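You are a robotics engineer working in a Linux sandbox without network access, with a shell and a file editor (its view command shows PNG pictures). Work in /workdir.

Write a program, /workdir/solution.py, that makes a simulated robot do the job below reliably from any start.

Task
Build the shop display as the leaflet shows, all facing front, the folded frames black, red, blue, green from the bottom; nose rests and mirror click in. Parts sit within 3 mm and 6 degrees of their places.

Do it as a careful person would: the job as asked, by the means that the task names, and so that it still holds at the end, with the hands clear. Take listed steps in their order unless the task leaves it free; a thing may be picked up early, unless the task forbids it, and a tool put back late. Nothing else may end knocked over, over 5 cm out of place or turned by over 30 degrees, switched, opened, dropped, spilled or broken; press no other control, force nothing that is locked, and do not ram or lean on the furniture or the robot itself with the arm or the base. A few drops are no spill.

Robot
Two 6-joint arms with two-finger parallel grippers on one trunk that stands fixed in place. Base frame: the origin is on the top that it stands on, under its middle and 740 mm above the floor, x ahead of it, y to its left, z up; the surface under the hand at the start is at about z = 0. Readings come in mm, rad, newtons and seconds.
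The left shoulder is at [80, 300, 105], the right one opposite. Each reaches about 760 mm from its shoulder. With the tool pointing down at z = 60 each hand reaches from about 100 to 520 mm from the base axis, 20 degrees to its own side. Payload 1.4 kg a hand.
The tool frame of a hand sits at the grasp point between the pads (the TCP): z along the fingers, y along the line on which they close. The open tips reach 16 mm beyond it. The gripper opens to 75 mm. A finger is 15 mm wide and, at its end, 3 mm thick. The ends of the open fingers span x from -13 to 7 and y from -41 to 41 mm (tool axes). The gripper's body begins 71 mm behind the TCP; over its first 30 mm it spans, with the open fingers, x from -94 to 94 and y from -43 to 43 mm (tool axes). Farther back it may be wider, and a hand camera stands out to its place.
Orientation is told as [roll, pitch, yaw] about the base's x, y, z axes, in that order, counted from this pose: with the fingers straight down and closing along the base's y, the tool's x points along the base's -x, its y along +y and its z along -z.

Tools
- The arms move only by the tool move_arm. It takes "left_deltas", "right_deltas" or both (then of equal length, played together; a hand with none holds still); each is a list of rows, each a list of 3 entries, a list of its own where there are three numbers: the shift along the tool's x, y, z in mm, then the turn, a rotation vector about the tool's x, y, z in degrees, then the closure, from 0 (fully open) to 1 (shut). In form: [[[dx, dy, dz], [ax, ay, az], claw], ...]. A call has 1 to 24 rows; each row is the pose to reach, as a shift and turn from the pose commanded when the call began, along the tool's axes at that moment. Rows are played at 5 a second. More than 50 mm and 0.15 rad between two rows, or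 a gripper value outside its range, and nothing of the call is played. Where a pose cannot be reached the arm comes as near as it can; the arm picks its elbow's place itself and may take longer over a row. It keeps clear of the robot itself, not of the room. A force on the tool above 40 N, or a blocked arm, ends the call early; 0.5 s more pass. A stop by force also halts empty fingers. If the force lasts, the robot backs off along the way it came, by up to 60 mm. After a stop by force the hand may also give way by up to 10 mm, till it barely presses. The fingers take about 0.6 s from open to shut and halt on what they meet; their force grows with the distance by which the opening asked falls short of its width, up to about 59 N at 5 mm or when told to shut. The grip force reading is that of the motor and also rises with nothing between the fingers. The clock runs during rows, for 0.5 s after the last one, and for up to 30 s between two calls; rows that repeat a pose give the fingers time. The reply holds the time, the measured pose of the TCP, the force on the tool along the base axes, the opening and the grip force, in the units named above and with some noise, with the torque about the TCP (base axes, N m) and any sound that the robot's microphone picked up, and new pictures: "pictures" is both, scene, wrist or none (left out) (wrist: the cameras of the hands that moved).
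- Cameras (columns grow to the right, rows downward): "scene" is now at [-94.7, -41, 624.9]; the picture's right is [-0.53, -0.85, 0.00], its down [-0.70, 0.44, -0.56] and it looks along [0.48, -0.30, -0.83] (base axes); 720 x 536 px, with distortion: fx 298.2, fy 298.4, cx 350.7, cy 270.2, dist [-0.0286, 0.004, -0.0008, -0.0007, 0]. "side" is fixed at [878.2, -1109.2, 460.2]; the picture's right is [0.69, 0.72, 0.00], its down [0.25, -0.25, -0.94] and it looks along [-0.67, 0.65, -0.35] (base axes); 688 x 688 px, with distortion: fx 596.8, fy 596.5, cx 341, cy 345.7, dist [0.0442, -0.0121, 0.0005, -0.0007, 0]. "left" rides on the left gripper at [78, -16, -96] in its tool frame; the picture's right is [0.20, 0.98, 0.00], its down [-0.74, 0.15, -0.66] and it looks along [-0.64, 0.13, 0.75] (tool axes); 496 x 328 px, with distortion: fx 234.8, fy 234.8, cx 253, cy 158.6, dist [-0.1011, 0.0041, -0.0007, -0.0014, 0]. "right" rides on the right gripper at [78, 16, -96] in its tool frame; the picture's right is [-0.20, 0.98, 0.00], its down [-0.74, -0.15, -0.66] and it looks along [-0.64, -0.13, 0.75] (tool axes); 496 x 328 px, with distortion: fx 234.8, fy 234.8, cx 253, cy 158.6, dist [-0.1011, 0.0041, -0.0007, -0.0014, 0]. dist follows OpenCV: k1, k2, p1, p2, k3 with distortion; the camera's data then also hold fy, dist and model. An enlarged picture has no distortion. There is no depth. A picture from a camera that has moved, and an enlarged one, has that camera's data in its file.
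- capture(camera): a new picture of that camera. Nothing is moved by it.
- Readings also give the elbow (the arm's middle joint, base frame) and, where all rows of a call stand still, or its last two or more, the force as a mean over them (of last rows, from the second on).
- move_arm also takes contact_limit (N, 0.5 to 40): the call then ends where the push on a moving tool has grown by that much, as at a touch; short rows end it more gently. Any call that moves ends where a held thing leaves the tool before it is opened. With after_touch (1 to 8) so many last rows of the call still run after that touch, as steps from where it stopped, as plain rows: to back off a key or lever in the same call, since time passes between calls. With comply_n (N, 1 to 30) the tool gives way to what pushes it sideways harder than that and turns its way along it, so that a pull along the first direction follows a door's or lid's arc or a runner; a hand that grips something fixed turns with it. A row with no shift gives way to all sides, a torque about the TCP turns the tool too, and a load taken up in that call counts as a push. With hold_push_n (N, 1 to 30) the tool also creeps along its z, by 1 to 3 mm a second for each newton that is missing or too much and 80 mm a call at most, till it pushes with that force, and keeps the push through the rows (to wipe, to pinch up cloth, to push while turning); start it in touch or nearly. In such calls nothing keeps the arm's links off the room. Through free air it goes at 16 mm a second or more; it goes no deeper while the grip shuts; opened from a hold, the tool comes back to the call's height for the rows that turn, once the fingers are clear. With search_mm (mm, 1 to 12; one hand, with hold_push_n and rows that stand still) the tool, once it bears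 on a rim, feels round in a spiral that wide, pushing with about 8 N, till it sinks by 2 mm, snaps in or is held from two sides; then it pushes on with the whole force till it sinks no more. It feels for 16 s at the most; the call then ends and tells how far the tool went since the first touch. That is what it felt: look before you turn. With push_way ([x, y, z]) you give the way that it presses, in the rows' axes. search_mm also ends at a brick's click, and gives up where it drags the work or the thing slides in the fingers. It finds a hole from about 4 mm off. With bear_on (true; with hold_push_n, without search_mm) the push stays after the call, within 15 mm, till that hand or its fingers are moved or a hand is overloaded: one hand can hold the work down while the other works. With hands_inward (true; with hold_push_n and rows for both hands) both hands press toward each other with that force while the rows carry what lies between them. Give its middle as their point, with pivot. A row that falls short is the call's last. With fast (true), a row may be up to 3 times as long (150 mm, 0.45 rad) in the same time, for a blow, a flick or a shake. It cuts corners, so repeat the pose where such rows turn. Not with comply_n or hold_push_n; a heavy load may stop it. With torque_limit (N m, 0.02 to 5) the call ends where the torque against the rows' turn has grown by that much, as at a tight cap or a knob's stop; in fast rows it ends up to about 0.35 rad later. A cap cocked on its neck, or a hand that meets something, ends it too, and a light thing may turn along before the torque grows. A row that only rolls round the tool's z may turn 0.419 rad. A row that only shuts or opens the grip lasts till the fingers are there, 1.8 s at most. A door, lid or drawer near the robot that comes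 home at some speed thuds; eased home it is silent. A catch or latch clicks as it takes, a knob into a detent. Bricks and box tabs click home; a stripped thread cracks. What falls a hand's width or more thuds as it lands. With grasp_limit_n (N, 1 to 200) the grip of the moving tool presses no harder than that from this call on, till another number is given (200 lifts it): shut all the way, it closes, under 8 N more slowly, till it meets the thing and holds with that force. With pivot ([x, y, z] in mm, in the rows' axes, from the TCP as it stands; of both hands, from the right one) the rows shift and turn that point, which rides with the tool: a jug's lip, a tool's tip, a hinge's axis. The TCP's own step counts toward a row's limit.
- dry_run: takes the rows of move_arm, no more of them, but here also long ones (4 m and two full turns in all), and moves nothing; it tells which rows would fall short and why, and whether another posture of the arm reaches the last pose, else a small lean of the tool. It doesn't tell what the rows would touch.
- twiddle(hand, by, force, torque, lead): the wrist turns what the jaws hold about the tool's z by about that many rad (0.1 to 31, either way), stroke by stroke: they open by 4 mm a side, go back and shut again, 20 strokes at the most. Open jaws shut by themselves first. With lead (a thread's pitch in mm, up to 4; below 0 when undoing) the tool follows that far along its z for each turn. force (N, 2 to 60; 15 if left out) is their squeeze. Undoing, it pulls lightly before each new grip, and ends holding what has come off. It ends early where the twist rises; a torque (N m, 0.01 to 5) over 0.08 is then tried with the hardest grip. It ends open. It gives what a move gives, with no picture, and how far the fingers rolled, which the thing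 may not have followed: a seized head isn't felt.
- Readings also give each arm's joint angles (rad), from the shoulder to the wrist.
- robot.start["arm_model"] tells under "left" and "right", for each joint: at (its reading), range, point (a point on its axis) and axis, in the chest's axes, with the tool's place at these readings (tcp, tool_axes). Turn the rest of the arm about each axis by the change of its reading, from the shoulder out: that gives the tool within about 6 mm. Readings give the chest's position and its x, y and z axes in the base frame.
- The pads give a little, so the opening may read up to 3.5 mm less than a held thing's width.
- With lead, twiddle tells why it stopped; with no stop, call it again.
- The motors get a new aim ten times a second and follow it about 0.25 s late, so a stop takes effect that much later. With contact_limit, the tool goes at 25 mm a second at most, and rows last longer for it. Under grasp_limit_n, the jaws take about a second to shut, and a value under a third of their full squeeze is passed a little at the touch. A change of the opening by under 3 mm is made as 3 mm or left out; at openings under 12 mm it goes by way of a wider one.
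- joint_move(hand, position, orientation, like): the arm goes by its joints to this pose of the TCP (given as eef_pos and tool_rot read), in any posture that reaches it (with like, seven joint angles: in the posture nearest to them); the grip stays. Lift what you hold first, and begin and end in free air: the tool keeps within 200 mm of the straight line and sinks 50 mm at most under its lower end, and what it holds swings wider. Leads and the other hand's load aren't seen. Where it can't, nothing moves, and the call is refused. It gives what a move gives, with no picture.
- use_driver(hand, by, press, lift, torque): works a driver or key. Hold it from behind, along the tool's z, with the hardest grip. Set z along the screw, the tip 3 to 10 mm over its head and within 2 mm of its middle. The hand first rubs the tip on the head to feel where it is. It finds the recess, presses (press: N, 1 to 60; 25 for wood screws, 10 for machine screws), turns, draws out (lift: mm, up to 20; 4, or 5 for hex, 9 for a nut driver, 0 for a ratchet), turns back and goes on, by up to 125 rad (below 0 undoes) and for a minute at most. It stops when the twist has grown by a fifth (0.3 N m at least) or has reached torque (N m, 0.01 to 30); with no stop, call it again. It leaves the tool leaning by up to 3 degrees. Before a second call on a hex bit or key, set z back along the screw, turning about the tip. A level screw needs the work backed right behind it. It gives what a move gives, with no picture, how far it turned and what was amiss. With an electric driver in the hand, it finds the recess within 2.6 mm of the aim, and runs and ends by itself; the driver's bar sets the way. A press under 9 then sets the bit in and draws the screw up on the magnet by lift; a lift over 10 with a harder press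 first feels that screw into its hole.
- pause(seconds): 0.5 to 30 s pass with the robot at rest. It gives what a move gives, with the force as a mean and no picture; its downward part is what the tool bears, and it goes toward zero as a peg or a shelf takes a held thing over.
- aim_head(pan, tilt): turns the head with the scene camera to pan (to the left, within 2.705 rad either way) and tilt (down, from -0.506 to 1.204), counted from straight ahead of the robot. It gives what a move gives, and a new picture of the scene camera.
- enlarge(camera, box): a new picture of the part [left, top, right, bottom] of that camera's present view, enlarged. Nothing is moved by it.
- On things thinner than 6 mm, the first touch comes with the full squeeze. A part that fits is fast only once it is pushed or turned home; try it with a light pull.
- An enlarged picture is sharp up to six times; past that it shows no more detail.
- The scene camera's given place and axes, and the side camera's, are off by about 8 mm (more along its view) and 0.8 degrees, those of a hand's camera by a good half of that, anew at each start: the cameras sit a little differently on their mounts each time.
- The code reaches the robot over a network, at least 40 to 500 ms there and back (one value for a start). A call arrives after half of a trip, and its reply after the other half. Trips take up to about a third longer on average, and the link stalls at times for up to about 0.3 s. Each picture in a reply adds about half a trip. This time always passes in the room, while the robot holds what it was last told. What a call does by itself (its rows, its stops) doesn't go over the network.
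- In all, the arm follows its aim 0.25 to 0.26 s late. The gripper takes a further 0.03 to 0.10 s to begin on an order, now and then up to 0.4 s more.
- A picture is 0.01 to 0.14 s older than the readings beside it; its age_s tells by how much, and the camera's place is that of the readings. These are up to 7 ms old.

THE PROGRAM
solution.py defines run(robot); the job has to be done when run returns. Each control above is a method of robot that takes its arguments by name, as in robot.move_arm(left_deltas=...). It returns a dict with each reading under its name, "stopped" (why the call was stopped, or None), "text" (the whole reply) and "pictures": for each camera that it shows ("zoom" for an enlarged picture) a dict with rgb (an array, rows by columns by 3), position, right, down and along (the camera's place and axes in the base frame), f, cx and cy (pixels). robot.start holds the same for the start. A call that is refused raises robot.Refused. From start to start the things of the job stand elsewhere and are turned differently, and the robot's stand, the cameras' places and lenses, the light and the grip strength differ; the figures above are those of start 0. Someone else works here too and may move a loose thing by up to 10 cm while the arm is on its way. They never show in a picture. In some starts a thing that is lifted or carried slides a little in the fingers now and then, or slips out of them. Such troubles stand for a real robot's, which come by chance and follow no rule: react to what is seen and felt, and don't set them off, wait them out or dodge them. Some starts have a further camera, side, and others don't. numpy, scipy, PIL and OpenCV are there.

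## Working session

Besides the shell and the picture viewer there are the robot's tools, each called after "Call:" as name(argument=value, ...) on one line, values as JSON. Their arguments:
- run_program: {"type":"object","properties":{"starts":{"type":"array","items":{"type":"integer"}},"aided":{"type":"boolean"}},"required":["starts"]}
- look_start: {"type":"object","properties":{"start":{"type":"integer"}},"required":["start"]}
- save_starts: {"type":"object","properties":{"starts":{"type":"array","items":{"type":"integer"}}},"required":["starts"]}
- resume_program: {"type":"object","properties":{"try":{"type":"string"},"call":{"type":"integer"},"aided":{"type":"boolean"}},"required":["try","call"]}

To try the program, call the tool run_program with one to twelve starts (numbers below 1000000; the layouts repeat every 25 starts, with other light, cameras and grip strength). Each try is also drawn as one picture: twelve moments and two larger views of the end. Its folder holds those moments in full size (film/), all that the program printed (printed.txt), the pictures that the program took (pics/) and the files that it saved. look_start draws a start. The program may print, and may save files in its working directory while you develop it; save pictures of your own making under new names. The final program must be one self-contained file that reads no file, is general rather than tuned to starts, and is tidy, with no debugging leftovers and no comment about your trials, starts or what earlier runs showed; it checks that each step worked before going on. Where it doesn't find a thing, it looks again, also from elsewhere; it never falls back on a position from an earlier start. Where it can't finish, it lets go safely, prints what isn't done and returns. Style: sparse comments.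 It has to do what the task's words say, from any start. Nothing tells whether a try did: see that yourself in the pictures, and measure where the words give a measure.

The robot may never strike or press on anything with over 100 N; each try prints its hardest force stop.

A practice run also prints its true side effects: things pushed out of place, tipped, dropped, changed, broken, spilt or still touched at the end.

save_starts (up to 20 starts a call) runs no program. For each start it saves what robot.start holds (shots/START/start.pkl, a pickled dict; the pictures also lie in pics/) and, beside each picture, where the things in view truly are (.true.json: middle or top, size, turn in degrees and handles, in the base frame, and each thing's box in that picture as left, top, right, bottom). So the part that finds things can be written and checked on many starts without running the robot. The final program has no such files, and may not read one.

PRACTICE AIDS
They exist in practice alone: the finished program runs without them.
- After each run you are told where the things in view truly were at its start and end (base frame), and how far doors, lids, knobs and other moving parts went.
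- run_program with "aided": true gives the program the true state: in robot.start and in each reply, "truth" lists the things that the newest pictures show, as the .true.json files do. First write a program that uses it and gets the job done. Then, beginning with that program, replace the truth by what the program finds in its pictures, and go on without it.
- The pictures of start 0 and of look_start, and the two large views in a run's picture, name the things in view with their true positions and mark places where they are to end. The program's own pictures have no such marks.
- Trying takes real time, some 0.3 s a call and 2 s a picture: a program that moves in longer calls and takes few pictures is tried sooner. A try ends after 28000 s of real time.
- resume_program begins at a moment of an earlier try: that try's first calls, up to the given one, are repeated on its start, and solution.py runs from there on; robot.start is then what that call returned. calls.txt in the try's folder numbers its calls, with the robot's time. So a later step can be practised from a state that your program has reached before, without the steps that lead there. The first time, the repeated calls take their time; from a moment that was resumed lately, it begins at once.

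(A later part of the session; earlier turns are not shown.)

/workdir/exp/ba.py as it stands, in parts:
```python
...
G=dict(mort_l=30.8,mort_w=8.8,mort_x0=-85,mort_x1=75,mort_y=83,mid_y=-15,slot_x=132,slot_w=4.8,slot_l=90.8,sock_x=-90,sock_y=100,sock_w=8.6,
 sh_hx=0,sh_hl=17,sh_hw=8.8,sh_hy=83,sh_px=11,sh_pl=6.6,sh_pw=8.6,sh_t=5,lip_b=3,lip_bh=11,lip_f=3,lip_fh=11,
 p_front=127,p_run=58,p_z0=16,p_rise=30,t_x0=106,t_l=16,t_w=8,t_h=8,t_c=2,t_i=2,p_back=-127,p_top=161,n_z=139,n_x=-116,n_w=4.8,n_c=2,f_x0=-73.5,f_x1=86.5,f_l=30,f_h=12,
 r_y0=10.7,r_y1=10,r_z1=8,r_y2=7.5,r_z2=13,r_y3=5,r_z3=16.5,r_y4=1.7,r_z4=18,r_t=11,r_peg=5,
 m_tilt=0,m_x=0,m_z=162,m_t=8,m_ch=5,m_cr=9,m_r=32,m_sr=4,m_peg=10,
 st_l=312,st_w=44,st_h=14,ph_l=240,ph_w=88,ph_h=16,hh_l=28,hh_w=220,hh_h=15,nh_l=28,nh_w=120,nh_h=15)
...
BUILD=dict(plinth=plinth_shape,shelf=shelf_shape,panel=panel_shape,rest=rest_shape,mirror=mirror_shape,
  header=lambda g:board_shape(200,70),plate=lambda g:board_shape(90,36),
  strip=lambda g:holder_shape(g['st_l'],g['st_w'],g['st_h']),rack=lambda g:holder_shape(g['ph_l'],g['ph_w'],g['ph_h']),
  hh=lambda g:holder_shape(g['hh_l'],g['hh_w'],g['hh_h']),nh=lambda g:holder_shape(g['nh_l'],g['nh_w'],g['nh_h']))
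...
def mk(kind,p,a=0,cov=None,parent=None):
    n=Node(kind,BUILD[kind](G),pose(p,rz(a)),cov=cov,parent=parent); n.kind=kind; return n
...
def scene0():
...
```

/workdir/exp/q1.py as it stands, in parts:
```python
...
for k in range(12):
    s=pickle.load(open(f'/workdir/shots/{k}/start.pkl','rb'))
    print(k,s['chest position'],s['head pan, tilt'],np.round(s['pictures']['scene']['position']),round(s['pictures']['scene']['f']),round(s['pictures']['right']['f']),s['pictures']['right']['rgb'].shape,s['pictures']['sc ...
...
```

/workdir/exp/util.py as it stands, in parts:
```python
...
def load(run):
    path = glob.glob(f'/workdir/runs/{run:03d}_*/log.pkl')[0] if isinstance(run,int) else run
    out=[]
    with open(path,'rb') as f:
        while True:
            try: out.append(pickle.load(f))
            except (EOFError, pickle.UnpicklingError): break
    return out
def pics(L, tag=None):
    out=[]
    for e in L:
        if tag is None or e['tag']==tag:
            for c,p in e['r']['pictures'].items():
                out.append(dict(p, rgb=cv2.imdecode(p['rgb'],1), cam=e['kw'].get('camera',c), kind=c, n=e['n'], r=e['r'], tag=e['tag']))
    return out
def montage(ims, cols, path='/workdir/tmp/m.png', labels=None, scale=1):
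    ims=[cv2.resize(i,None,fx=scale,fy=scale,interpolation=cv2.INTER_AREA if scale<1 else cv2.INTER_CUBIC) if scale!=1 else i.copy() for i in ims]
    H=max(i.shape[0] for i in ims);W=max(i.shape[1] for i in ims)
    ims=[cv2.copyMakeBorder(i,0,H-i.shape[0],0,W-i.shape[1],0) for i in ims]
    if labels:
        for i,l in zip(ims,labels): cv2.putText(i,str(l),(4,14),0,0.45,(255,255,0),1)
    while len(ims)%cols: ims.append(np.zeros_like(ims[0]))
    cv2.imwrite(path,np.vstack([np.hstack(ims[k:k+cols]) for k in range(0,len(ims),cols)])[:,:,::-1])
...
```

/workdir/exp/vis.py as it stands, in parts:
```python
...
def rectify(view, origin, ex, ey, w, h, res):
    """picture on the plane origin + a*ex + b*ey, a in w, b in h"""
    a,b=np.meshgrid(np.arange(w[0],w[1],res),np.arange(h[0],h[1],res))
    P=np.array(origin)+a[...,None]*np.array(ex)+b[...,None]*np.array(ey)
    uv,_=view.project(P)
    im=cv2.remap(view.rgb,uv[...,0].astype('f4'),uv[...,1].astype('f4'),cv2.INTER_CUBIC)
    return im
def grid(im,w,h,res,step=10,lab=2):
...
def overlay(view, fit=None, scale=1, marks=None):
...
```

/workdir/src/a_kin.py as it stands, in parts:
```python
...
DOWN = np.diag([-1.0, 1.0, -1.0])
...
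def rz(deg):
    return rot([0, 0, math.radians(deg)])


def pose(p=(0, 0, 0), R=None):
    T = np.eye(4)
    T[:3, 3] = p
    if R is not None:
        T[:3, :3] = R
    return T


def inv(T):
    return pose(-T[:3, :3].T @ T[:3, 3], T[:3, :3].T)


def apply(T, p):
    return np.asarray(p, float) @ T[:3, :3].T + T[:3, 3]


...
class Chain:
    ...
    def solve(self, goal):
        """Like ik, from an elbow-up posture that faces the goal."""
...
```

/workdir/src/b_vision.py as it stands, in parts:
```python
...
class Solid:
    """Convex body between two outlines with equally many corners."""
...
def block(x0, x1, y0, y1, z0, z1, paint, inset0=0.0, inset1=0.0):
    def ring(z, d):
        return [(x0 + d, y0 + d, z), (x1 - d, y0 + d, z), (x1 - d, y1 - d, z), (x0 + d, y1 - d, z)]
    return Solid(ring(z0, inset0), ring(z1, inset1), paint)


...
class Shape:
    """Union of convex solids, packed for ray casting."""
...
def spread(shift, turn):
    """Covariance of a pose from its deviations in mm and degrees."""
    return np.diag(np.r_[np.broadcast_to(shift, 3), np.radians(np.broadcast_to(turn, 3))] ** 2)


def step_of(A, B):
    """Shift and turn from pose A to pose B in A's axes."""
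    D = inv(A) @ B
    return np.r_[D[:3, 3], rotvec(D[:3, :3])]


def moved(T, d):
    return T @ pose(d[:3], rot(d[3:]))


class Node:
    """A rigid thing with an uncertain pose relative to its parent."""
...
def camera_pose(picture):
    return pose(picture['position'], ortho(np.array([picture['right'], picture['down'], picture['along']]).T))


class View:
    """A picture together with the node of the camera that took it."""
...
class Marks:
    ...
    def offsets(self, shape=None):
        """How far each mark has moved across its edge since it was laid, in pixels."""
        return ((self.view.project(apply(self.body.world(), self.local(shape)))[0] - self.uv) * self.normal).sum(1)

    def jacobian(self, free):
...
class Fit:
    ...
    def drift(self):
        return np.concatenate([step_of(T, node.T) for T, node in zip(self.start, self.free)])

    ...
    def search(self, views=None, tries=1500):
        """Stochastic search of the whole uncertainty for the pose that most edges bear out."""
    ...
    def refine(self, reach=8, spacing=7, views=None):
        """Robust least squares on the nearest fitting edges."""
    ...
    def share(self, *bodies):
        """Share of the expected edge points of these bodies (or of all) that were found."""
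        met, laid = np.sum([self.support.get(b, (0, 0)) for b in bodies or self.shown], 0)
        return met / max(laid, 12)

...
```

View /workdir/tmp/m.png

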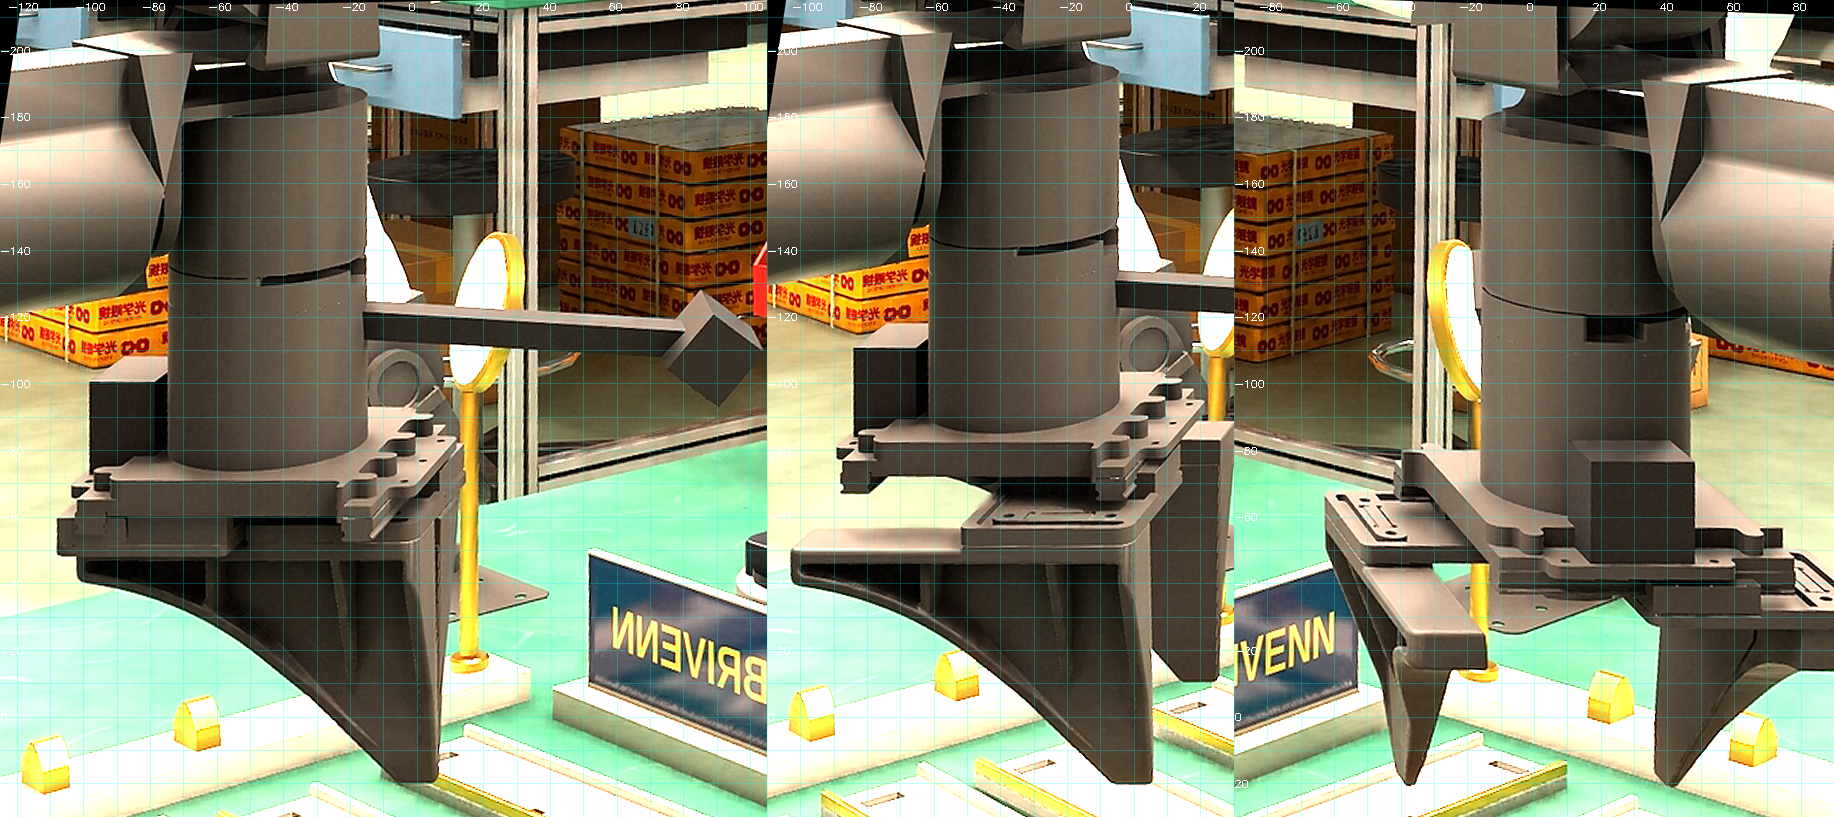

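View /workdir/tmp/m2.png

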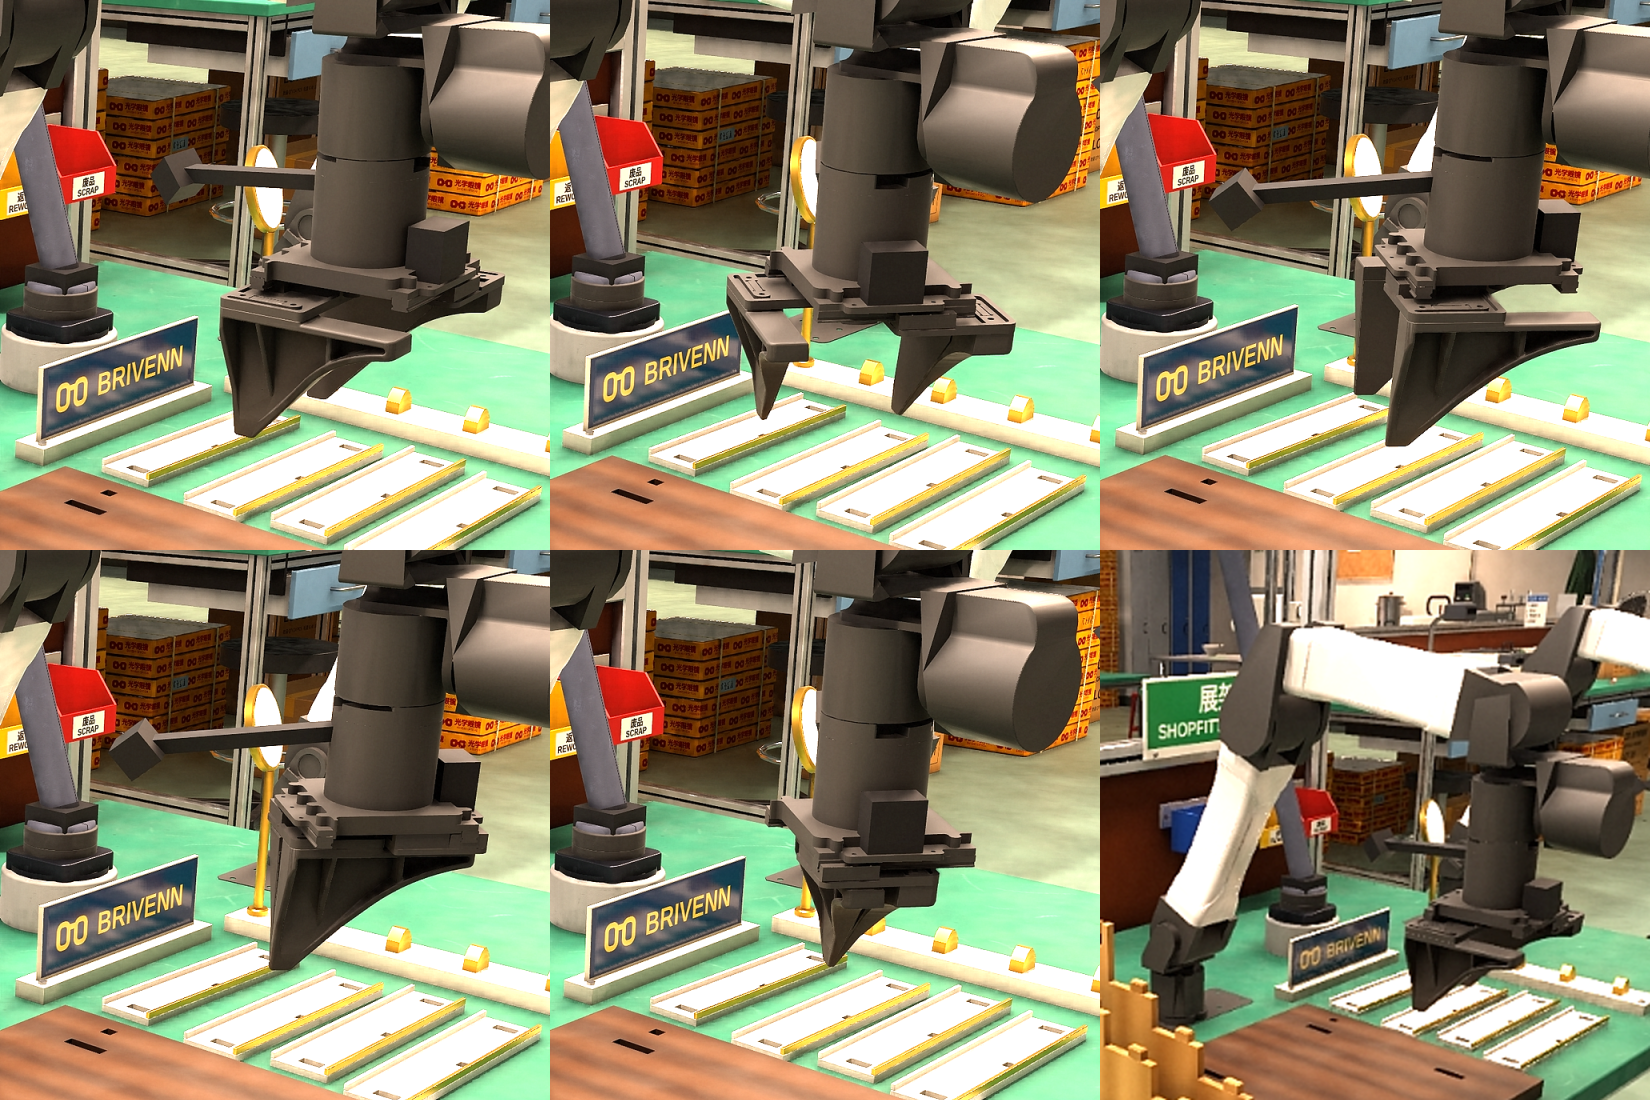

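```bash
cd /workdir/exp; cat > f1.py <<'E'
from ba import *
L=load(6)
P=pics(L,'fingers')
def read(r,s): return pose(r[s+'_eef_pos'], Rotation.from_euler('xyz', r[s+'_tool_rot']).as_matrix() @ DOWN)
ims=[]
X={}
for p in P:
    if p['kind']!='zoom':
        T=read(p['r'],p['kind']); op=p['r'][p['kind']+'_opening']
        print(p['n'],op,(inv(T)@camera_pose(p))[:3,3])
    if p['n'] in (18,19,30,31,16,28):
        v=View(p,Node('c',None,inv(T)@camera_pose(p)))
        w,h,res=(-45,45),(-70,25),0.15
        ims.append(grid(np.clip(rectify(v,[6,0,0],[0,1,0],[0,0,1],w,h,res)*2.5,0,255).astype('u1'),w,h,res,5))
montage(ims,3)
E
python3 f1.py
```

```text
9 75.0 [ 78.96  16.22 -95.43]
13 38.0 [ 79.18  16.32 -95.39]
15 10.9 [ 78.88  16.28 -95.24]
18 0.0 [ 78.81  16.38 -95.36]
21 75.0 [ 79.08 -15.22 -97.49]
25 38.0 [ 79.01 -15.13 -97.65]
27 10.9 [ 78.92 -15.08 -97.82]
30 0.0 [ 78.94 -14.93 -97.59]
```

View /workdir/tmp/m.png

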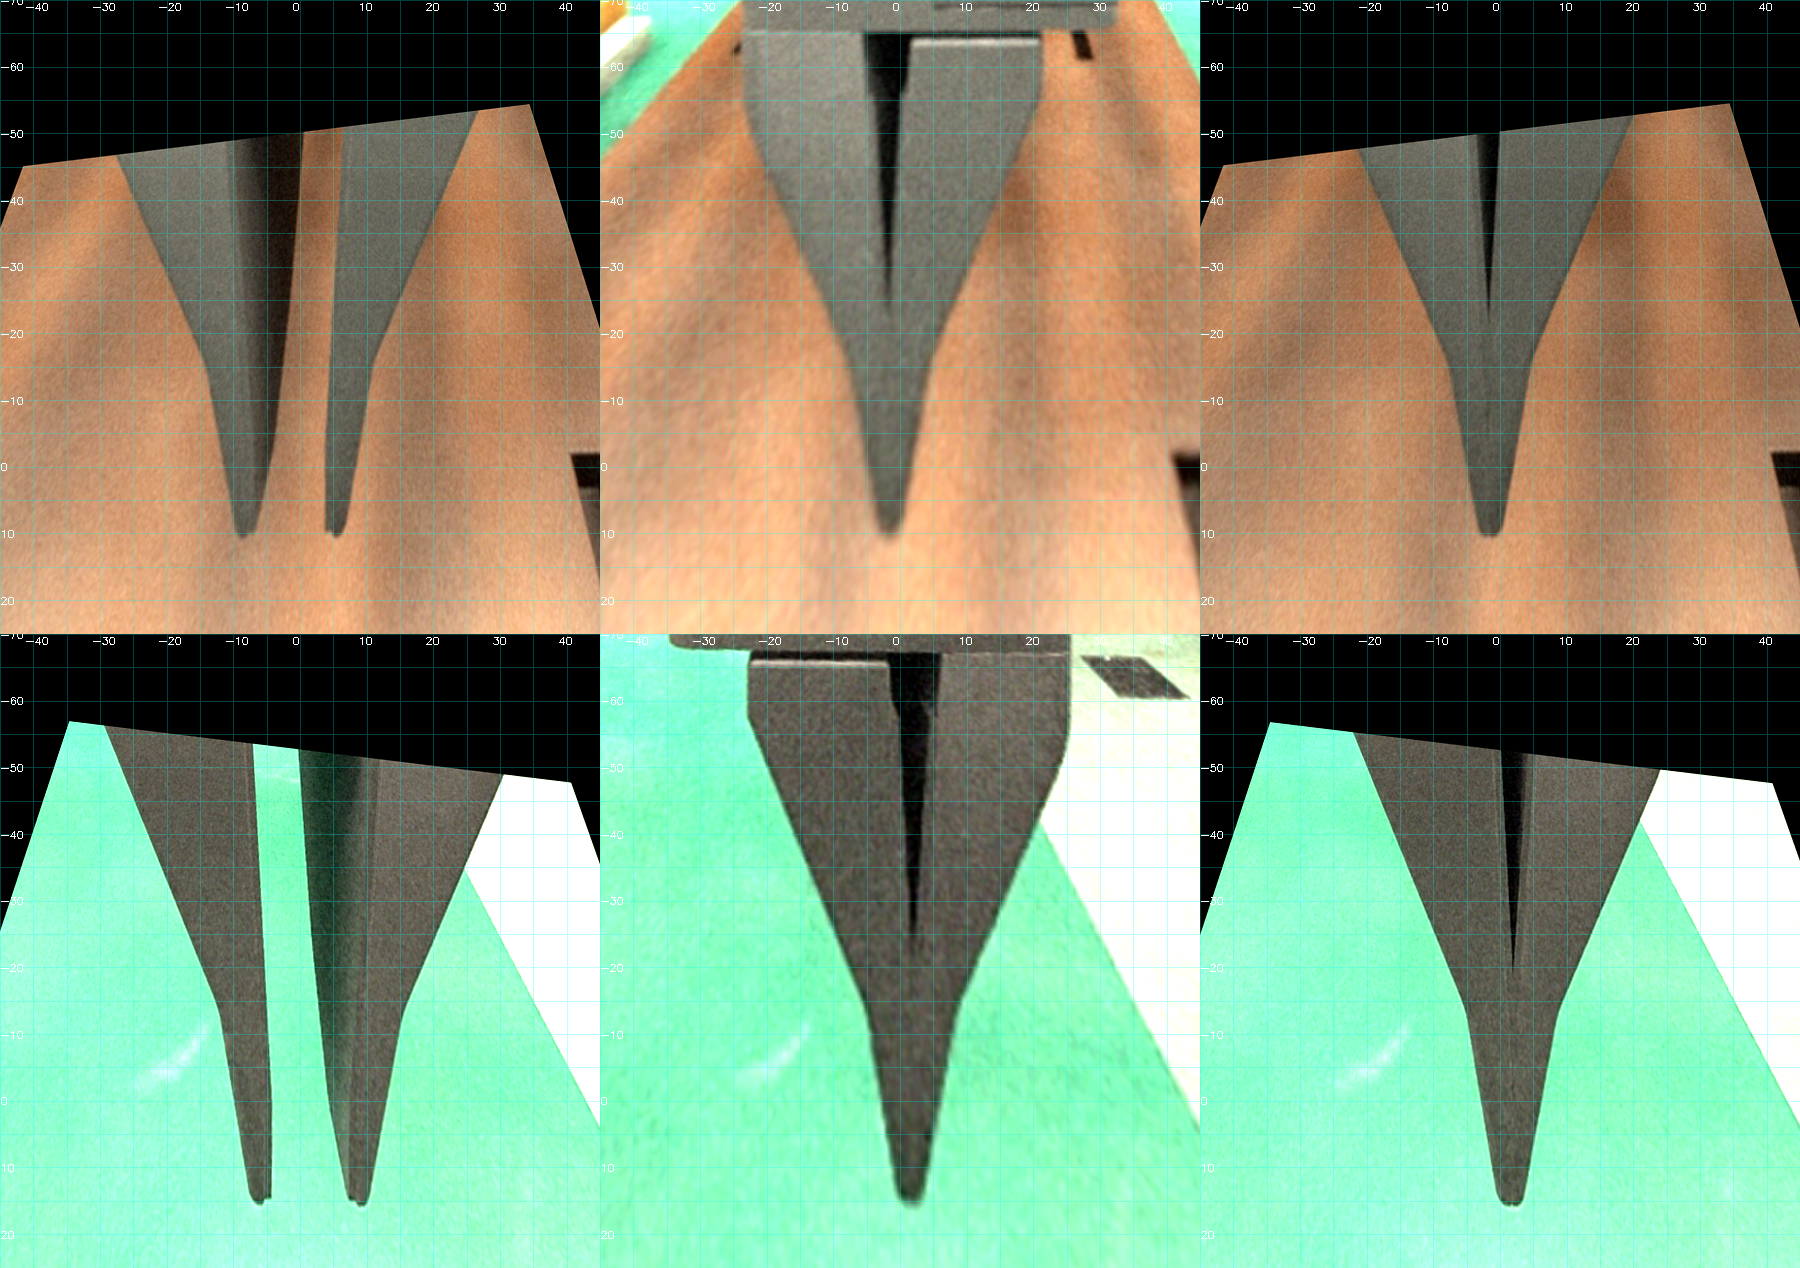

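```bash
cd /workdir/exp; cat > f2.py <<'E'
from ba import *
import ba
def finger_shape(g,sign):
    S=[(g['z0'],g['b0'],g['f0'],g['i0'],g['o0']),(g['z1'],g['b1'],g['f1'],g['i1'],g['o1']),(g['z2'],g['b2'],g['f2'],g['i2'],g['o2']),(g['z3'],g['b3'],g['f3'],g['i3'],g['o3'])]
    R=[[(b,sign*i,z),(f,sign*i,z),(f,sign*o,z),(b,sign*o,z)] for z,b,f,i,o in S]
    return Shape([Solid(a,b,FINGER) for a,b in zip(R,R[1:])])
G.update(z0=16,b0=-6,f0=6,i0=0,o0=2.6,z1=0,b1=-20,f1=6.5,i1=0,o1=4.8,z2=-14,b2=-35,f2=7,i2=.6,o2=7,z3=-50,b3=-72,f3=7,i3=2.6,o3=21.5)
BUILD['fp']=lambda g:finger_shape(g,1); BUILD['fm']=lambda g:finger_shape(g,-1)
def read(r,s): return pose(r[s+'_eef_pos'], Rotation.from_euler('xyz', r[s+'_tool_rot']).as_matrix() @ DOWN)
sets=[]
def add(mount,T,op,pictures,plinth):
    hand=Node('hand',None,T)
    F=[mk('fp',[0,op/2,0],parent=hand),mk('fm',[0,-op/2,0],parent=hand)]
    F.append(Node('body',Shape([block(-100,12,-70,70,-80,-50,UNKNOWN)]),parent=hand))
    sets.append((mount,hand,F,pictures,plinth))
L=load(6); P=pics(L,'fingers'); M={}
for p in P:
    if p['kind']!='zoom':
        s=p['kind']; T=read(p['r'],s); op=p['r'][s+'_opening']
        if s not in M: M[s]=Node(s,None,inv(T)@camera_pose(p),cov=spread(4,.45))
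        cur=[]; add(M[s],T,op,cur,mk('plinth',[316,-324,20]))
        base=camera_pose(p)
    cur.append((p,inv(base)@camera_pose(p)))
for k in range(1,12):
    st=pickle.load(open(f'/workdir/shots/{k}/start.pkl','rb'))
    tr=json.load(open(glob.glob(f'/workdir/shots/{k}/pics/*scene.true.json')[0]))
    tr=tr['things'] if isinstance(tr,dict) else tr
    pl=[t for t in tr if 'plinth' in t['name']][0]
    for s in ('right','left'):
        p=st['pictures'][s]; T=read(st,s)
        m=Node(s+str(k),None,inv(T)@camera_pose(p),cov=spread(4,.45))
        add(m,T,st[s+'_opening'],[(p,np.eye(4))],mk('plinth',[300,-330,20]))
mounts=list(dict.fromkeys(s[0] for s in sets)); T0={m:m.T.copy() for m in mounts}
def fit_of(s):
    mount,hand,F,pictures,pl=s
    mount.parent=hand
    V=[View(p,Node('z',None,D,mount)) for p,D in pictures]
    f=Fit(V,F+[pl],F[:2],[mount]); f.start=[T0[mount]]
    return f
for m in mounts:
    s=[s for s in sets if s[0] is m][0]
    f=fit_of(s); f.search(f.views[:1]); f.refine(8,4,f.views[:1]); f.refine(8,5)
params='b0 i0 o0 b1 i1 o1 z1 b2 i2 o2 z2 b3 i3 o3 f1 f2 f3'.split()
for it in range(7):
    n=6*len(mounts); H=np.zeros((n+len(params),)*2); gv=np.zeros(len(H)); rr=[]
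    for s in sets:
        f=fit_of(s); keep=s[0].T.copy(); f.refine(6 if it<4 else 3,4); s[0].T=keep
        J=np.vstack([m.jacobian(f.free) for m in f.marks])
        r=np.concatenate([m.found for m in f.marks]); w=np.concatenate([m.weight>0.003 for m in f.marks])/(1+(r/(2 if it<4 else 1))**2)**2
        A=np.zeros((len(r),len(H))); k=mounts.index(s[0]); A[:,6*k:6*k+6]=J
        for j,p in enumerate(params):
            g=dict(G); g[p]+=.02; S={k:BUILD[k](g) for k in ('fp','fm')}
            A[:,n+j]=np.concatenate([(m.offsets(S[m.body.kind])-m.offsets())/.02 for m in f.marks])
        H+=A.T@(A*w[:,None]); gv+=A.T@(w*r); rr.append(np.sqrt((w*r*r).sum()/w.sum()))
    for k,m in enumerate(mounts):
        Pm=np.linalg.inv(m.cov); H[6*k:6*k+6,6*k:6*k+6]+=Pm; gv[6*k:6*k+6]-=Pm@step_of(T0[m],m.T)
    H[n:,n:]+=np.eye(len(params))/4
    x=np.linalg.solve(H,gv)
    for k,m in enumerate(mounts): m.T=moved(m.T,x[6*k:6*k+6])
    for p,v in zip(params,x[n:]): G[p]+=v
    for s in sets:
        for b in s[2][:2]: b.shape=BUILD[b.kind](G)
    print({p:round(float(G[p]),2) for p in params}, np.round(np.mean(rr[:8]),2), np.round(np.mean(rr[8:]),2))
for m in mounts: print(m.name, m.T[:3,3], m.T[:3,3]-T0[m][:3,3], np.degrees(step_of(T0[m],m.T)[3:]))
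D=np.array([m.T[:3,3]-T0[m][:3,3] for m in mounts]); print(D.mean(0),D.std(0))
ims=[]
for s in sets[:3]+sets[4:5]+sets[8:10]:
    f=fit_of(s); keep=s[0].T.copy(); f.refine(3,4); s[0].T=keep
    for v in f.views[:2]: ims.append(overlay(v,f))
montage(ims,4)
E
python3 f2.py
```

```text
{'b0': -5.59, 'i0': 0.11, 'o0': 2.78, 'b1': -18.8, 'i1': -0.0, 'o1': 4.88, 'z1': -0.03, 'b2': -30.75, 'i2': 0.84, 'o2': 6.78, 'z2': -14.32, 'b3': -71.9, 'i3': 2.75, 'o3': 21.03, 'f1': 6.87, 'f2': 7.82, 'f3': 8.71} 0.94 0.4
{'b0': -5.4, 'i0': 0.13, 'o0': 2.88, 'b1': -18.28, 'i1': -0.01, 'o1': 4.92, 'z1': 0.36, 'b2': -30.83, 'i2': 0.83, 'o2': 6.68, 'z2': -14.37, 'b3': -68.55, 'i3': 2.76, 'o3': 20.91, 'f1': 6.87, 'f2': 8.01, 'f3': 8.97} 0.7 0.16
{'b0': -5.3, 'i0': 0.15, 'o0': 2.97, 'b1': -17.94, 'i1': -0.02, 'o1': 4.9, 'z1': 0.54, 'b2': -30.86, 'i2': 0.83, 'o2': 6.67, 'z2': -14.48, 'b3': -66.1, 'i3': 2.75, 'o3': 20.81, 'f1': 6.94, 'f2': 8.1, 'f3': 9.15} 0.69 0.16
{'b0': -5.26, 'i0': 0.16, 'o0': 3.01, 'b1': -17.76, 'i1': -0.02, 'o1': 4.9, 'z1': 0.61, 'b2': -30.87, 'i2': 0.82, 'o2': 6.67, 'z2': -14.54, 'b3': -64.37, 'i3': 2.75, 'o3': 20.75, 'f1': 6.96, 'f2': 8.15, 'f3': 9.26} 0.68 0.16
{'b0': -5.25, 'i0': 0.18, 'o0': 3.02, 'b1': -17.65, 'i1': -0.03, 'o1': 4.95, 'z1': 0.59, 'b2': -30.85, 'i2': 0.82, 'o2': 6.67, 'z2': -14.58, 'b3': -63.61, 'i3': 2.75, 'o3': 20.73, 'f1': 6.93, 'f2': 8.22, 'f3': 9.26} 0.42 0.15
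{'b0': -5.23, 'i0': 0.19, 'o0': 3.03, 'b1': -17.63, 'i1': -0.03, 'o1': 4.96, 'z1': 0.54, 'b2': -30.83, 'i2': 0.83, 'o2': 6.68, 'z2': -14.61, 'b3': -63.06, 'i3': 2.75, 'o3': 20.75, 'f1': 6.95, 'f2': 8.27, 'f3': 9.23} 0.41 0.14
{'b0': -5.21, 'i0': 0.19, 'o0': 3.04, 'b1': -17.63, 'i1': -0.02, 'o1': 4.97, 'z1': 0.52, 'b2': -30.83, 'i2': 0.83, 'o2': 6.69, 'z2': -14.63, 'b3': -62.66, 'i3': 2.75, 'o3': 20.78, 'f1': 6.97, 'f2': 8.3, 'f3': 9.21} 0.4 0.14
right [ 81.78  17.   -95.38] [2.82 0.79 0.05] [ 0.33  0.65 -0.16]
left [ 76.98 -15.05 -92.58] [-2.1   0.17  4.91] [-0.34 -0.44  0.3 ]
right1 [ 79.82  16.88 -97.15] [ 2.48  0.21 -1.56] [0.02 0.34 0.49]
left1 [ 70.04 -14.89 -89.32] [-7.36  2.45  8.39] [-0.09 -0.29 -0.31]
right2 [ 78.91  16.52 -94.47] [1.22 0.61 1.36] [0.04 0.32 0.22]
left2 [  81.23  -14.64 -101.25] [ 2.59  2.69 -3.97] [ 0.08 -0.11 -0.39]
right3 [ 84.65  10.58 -94.35] [ 5.76 -5.32  1.41] [0.4  0.12 0.56]
left3 [ 81.82 -13.1  -93.57] [3.19 2.53 4.12] [ 0.34 -0.    0.1 ]
right4 [ 82.06  14.39 -88.32] [ 4.66 -1.31  7.2 ] [0.21 0.41 0.61]
left4 [ 82.44 -16.85 -95.94] [3.67 0.63 2.19] [ 0.06 -0.15  0.04]
right5 [ 72.67  15.24 -94.05] [-5.67 -0.33  1.99] [-0.09  0.37  0.45]
left5 [  85.79  -12.79 -105.59] [ 6.39  3.51 -7.99] [-0.02  0.12  0.05]
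right6 [ 79.91  11.01 -93.21] [ 2.26 -5.07  2.46] [0.27 0.23 0.44]
left6 [ 74.52 -14.07 -87.46] [-3.56  3.31  9.98] [-0.37 -0.12  0.  ]
right7 [  80.18   18.3  -100.86] [ 1.45  2.45 -5.02] [0.18 0.46 0.4 ]
left7 [ 82.27 -15.2  -97.6 ] [3.21 0.58 0.1 ] [ 0.24 -0.15 -0.15]
right8 [ 70.79  13.03 -90.91] [-6.91 -3.3   4.78] [0.19 0.48 0.61]
left8 [ 83.58 -18.37 -94.76] [ 6.33 -1.77  2.53] [ 0.23 -0.23 -0.37]
right9 [  82.87   15.44 -101.41] [ 5.31  0.08 -5.9 ] [ 0.05  0.11 -0.1 ]
left9 [ 78.51 -13.78 -97.77] [-0.39  3.44 -0.11] [-0.05 -0.1  -0.25]
right10 [ 82.18  12.83 -98.22] [ 3.89 -4.46 -2.9 ] [0.27 0.28 0.51]
left10 [  82.72  -17.47 -103.92] [ 5.96 -1.57 -6.1 ] [ 0.19 -0.12  0.13]
right11 [ 79.94  15.19 -97.84] [ 1.81 -0.28 -2.05] [0.11 0.13 0.44]
left11 [ 79.52 -17.39 -98.25] [ 0.38 -0.56 -0.6 ] [ 0.16 -0.36 -0.16]
[ 1.56 -0.02  0.64] [3.95 2.54 4.53]
```

View /workdir/tmp/m.png

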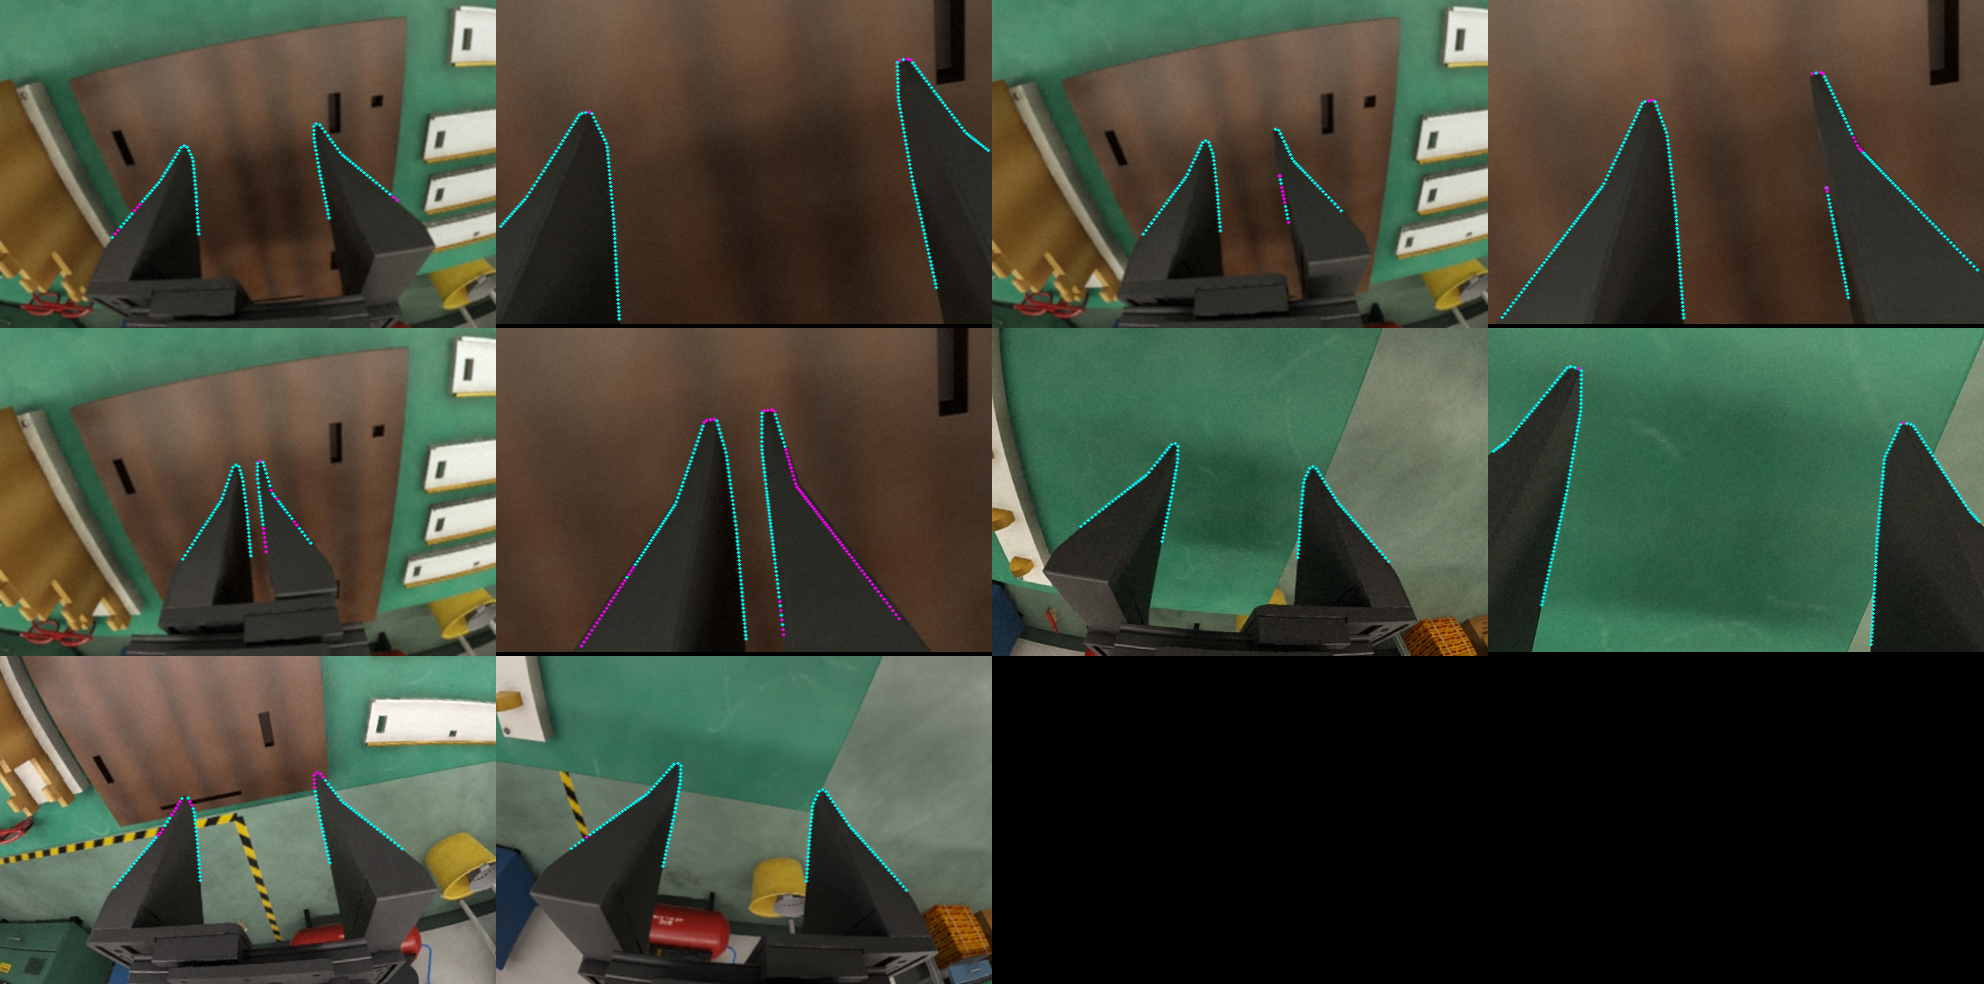

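```bash
cd /workdir/exp; ls ../runs/002_start0/pics | head -40; cat > g1.py <<'E'
from ba import *
L=load(6); P={p['n']:p for p in pics(L)}
S=scene0(); B=list(S.values())
c=Node('side',None,camera_pose(P[8]),cov=spread(8,.8)); v=[View(P[n],c) for n in (8,7,3)]
f=Fit(v,B,B,[c]); f.search(); f.refine(); f.refine(4); print(f.share(), f.drift())
pickle.dump(c.T,open('side6.pkl','wb'))
tr=json.load(open(glob.glob(f'/workdir/shots/0/pics/*side.true.json')[0]))
tr=tr['things'] if isinstance(tr,dict) else tr
F=[t for t in tr if 'frame' in t['name']]
for t in F: print(t)
E
python3 g1.py
```

```text
000_left.json
000_left.png
000_right.json
000_right.png
000_scene.json
000_scene.png
000_side.json
000_side.png
001_zoom.json
001_zoom.png
002_zoom.json
002_zoom.png
003_zoom.json
003_zoom.png
004_zoom.json
004_zoom.png
005_zoom.json
005_zoom.png
006_zoom.json
006_zoom.png
007_zoom.json
007_zoom.png
008_zoom.json
008_zoom.png
009_zoom.json
009_zoom.png
010_zoom.json
010_zoom.png
012_zoom.json
012_zoom.png
0.8270171149144254 [ 0.39  7.48  1.88 -0.   -0.01  0.  ]
{'name': 'new square frame', 'centre': [275.0, -717.0, 21.0], 'size': [137.0, 13.0, 43.0], 'yaw': 95.0, 'tilt': 0, 'foot_top_z': [0.0, 43.0], 'box': [201, 428, 283, 488]}
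{'name': 'new oval frame', 'centre': [434.0, -629.0, 20.0], 'size': [137.0, 13.0, 40.0], 'yaw': 92.0, 'tilt': 0, 'foot_top_z': [0.0, 40.0], 'box': [335, 448, 411, 510]}
{'name': 'new round frame', 'centre': [227.0, -694.0, 23.0], 'size': [137.0, 13.0, 47.0], 'yaw': 79.0, 'tilt': 0, 'foot_top_z': [0.0, 47.0], 'box': [192, 416, 283, 460]}
{'name': 'new square frame', 'centre': [362.0, -717.0, 21.0], 'size': [137.0, 13.0, 43.0], 'yaw': 94.0, 'tilt': 0, 'foot_top_z': [0.0, 43.0], 'box': [241, 451, 324, 516]}
```

```bash
cd /workdir/exp; cat > g2.py <<'E'
from ba import *
L=load(6); P={p['n']:p for p in pics(L)}
c=Node('side',None,pickle.load(open('side6.pkl','rb')))
ims=[]
for n,p,a in ((3,[434,-629,0],2),(4,[362,-717,0],4),(6,[227,-694,0],-11)):
    T=pose(p,rz(a)); w,h,res=(-75,75),(-55,5),0.125
    ims.append(grid(np.clip(rectify(View(P[n],c),apply(T,[2,0,0]),T[:3,1],[0,0,-1],w,h,res)*1.5,0,255).astype('u1'),w,h,res,5))
montage(ims,1)
montage([cv2.imread(f'/workdir/runs/002_start0/pics/{k:03d}_zoom.png')[:,:,::-1] for k in range(1,11)],4,path='/workdir/tmp/m2.png',scale=.5,labels=range(1,11))
E
python3 g2.py
```

```text
(no output)
```

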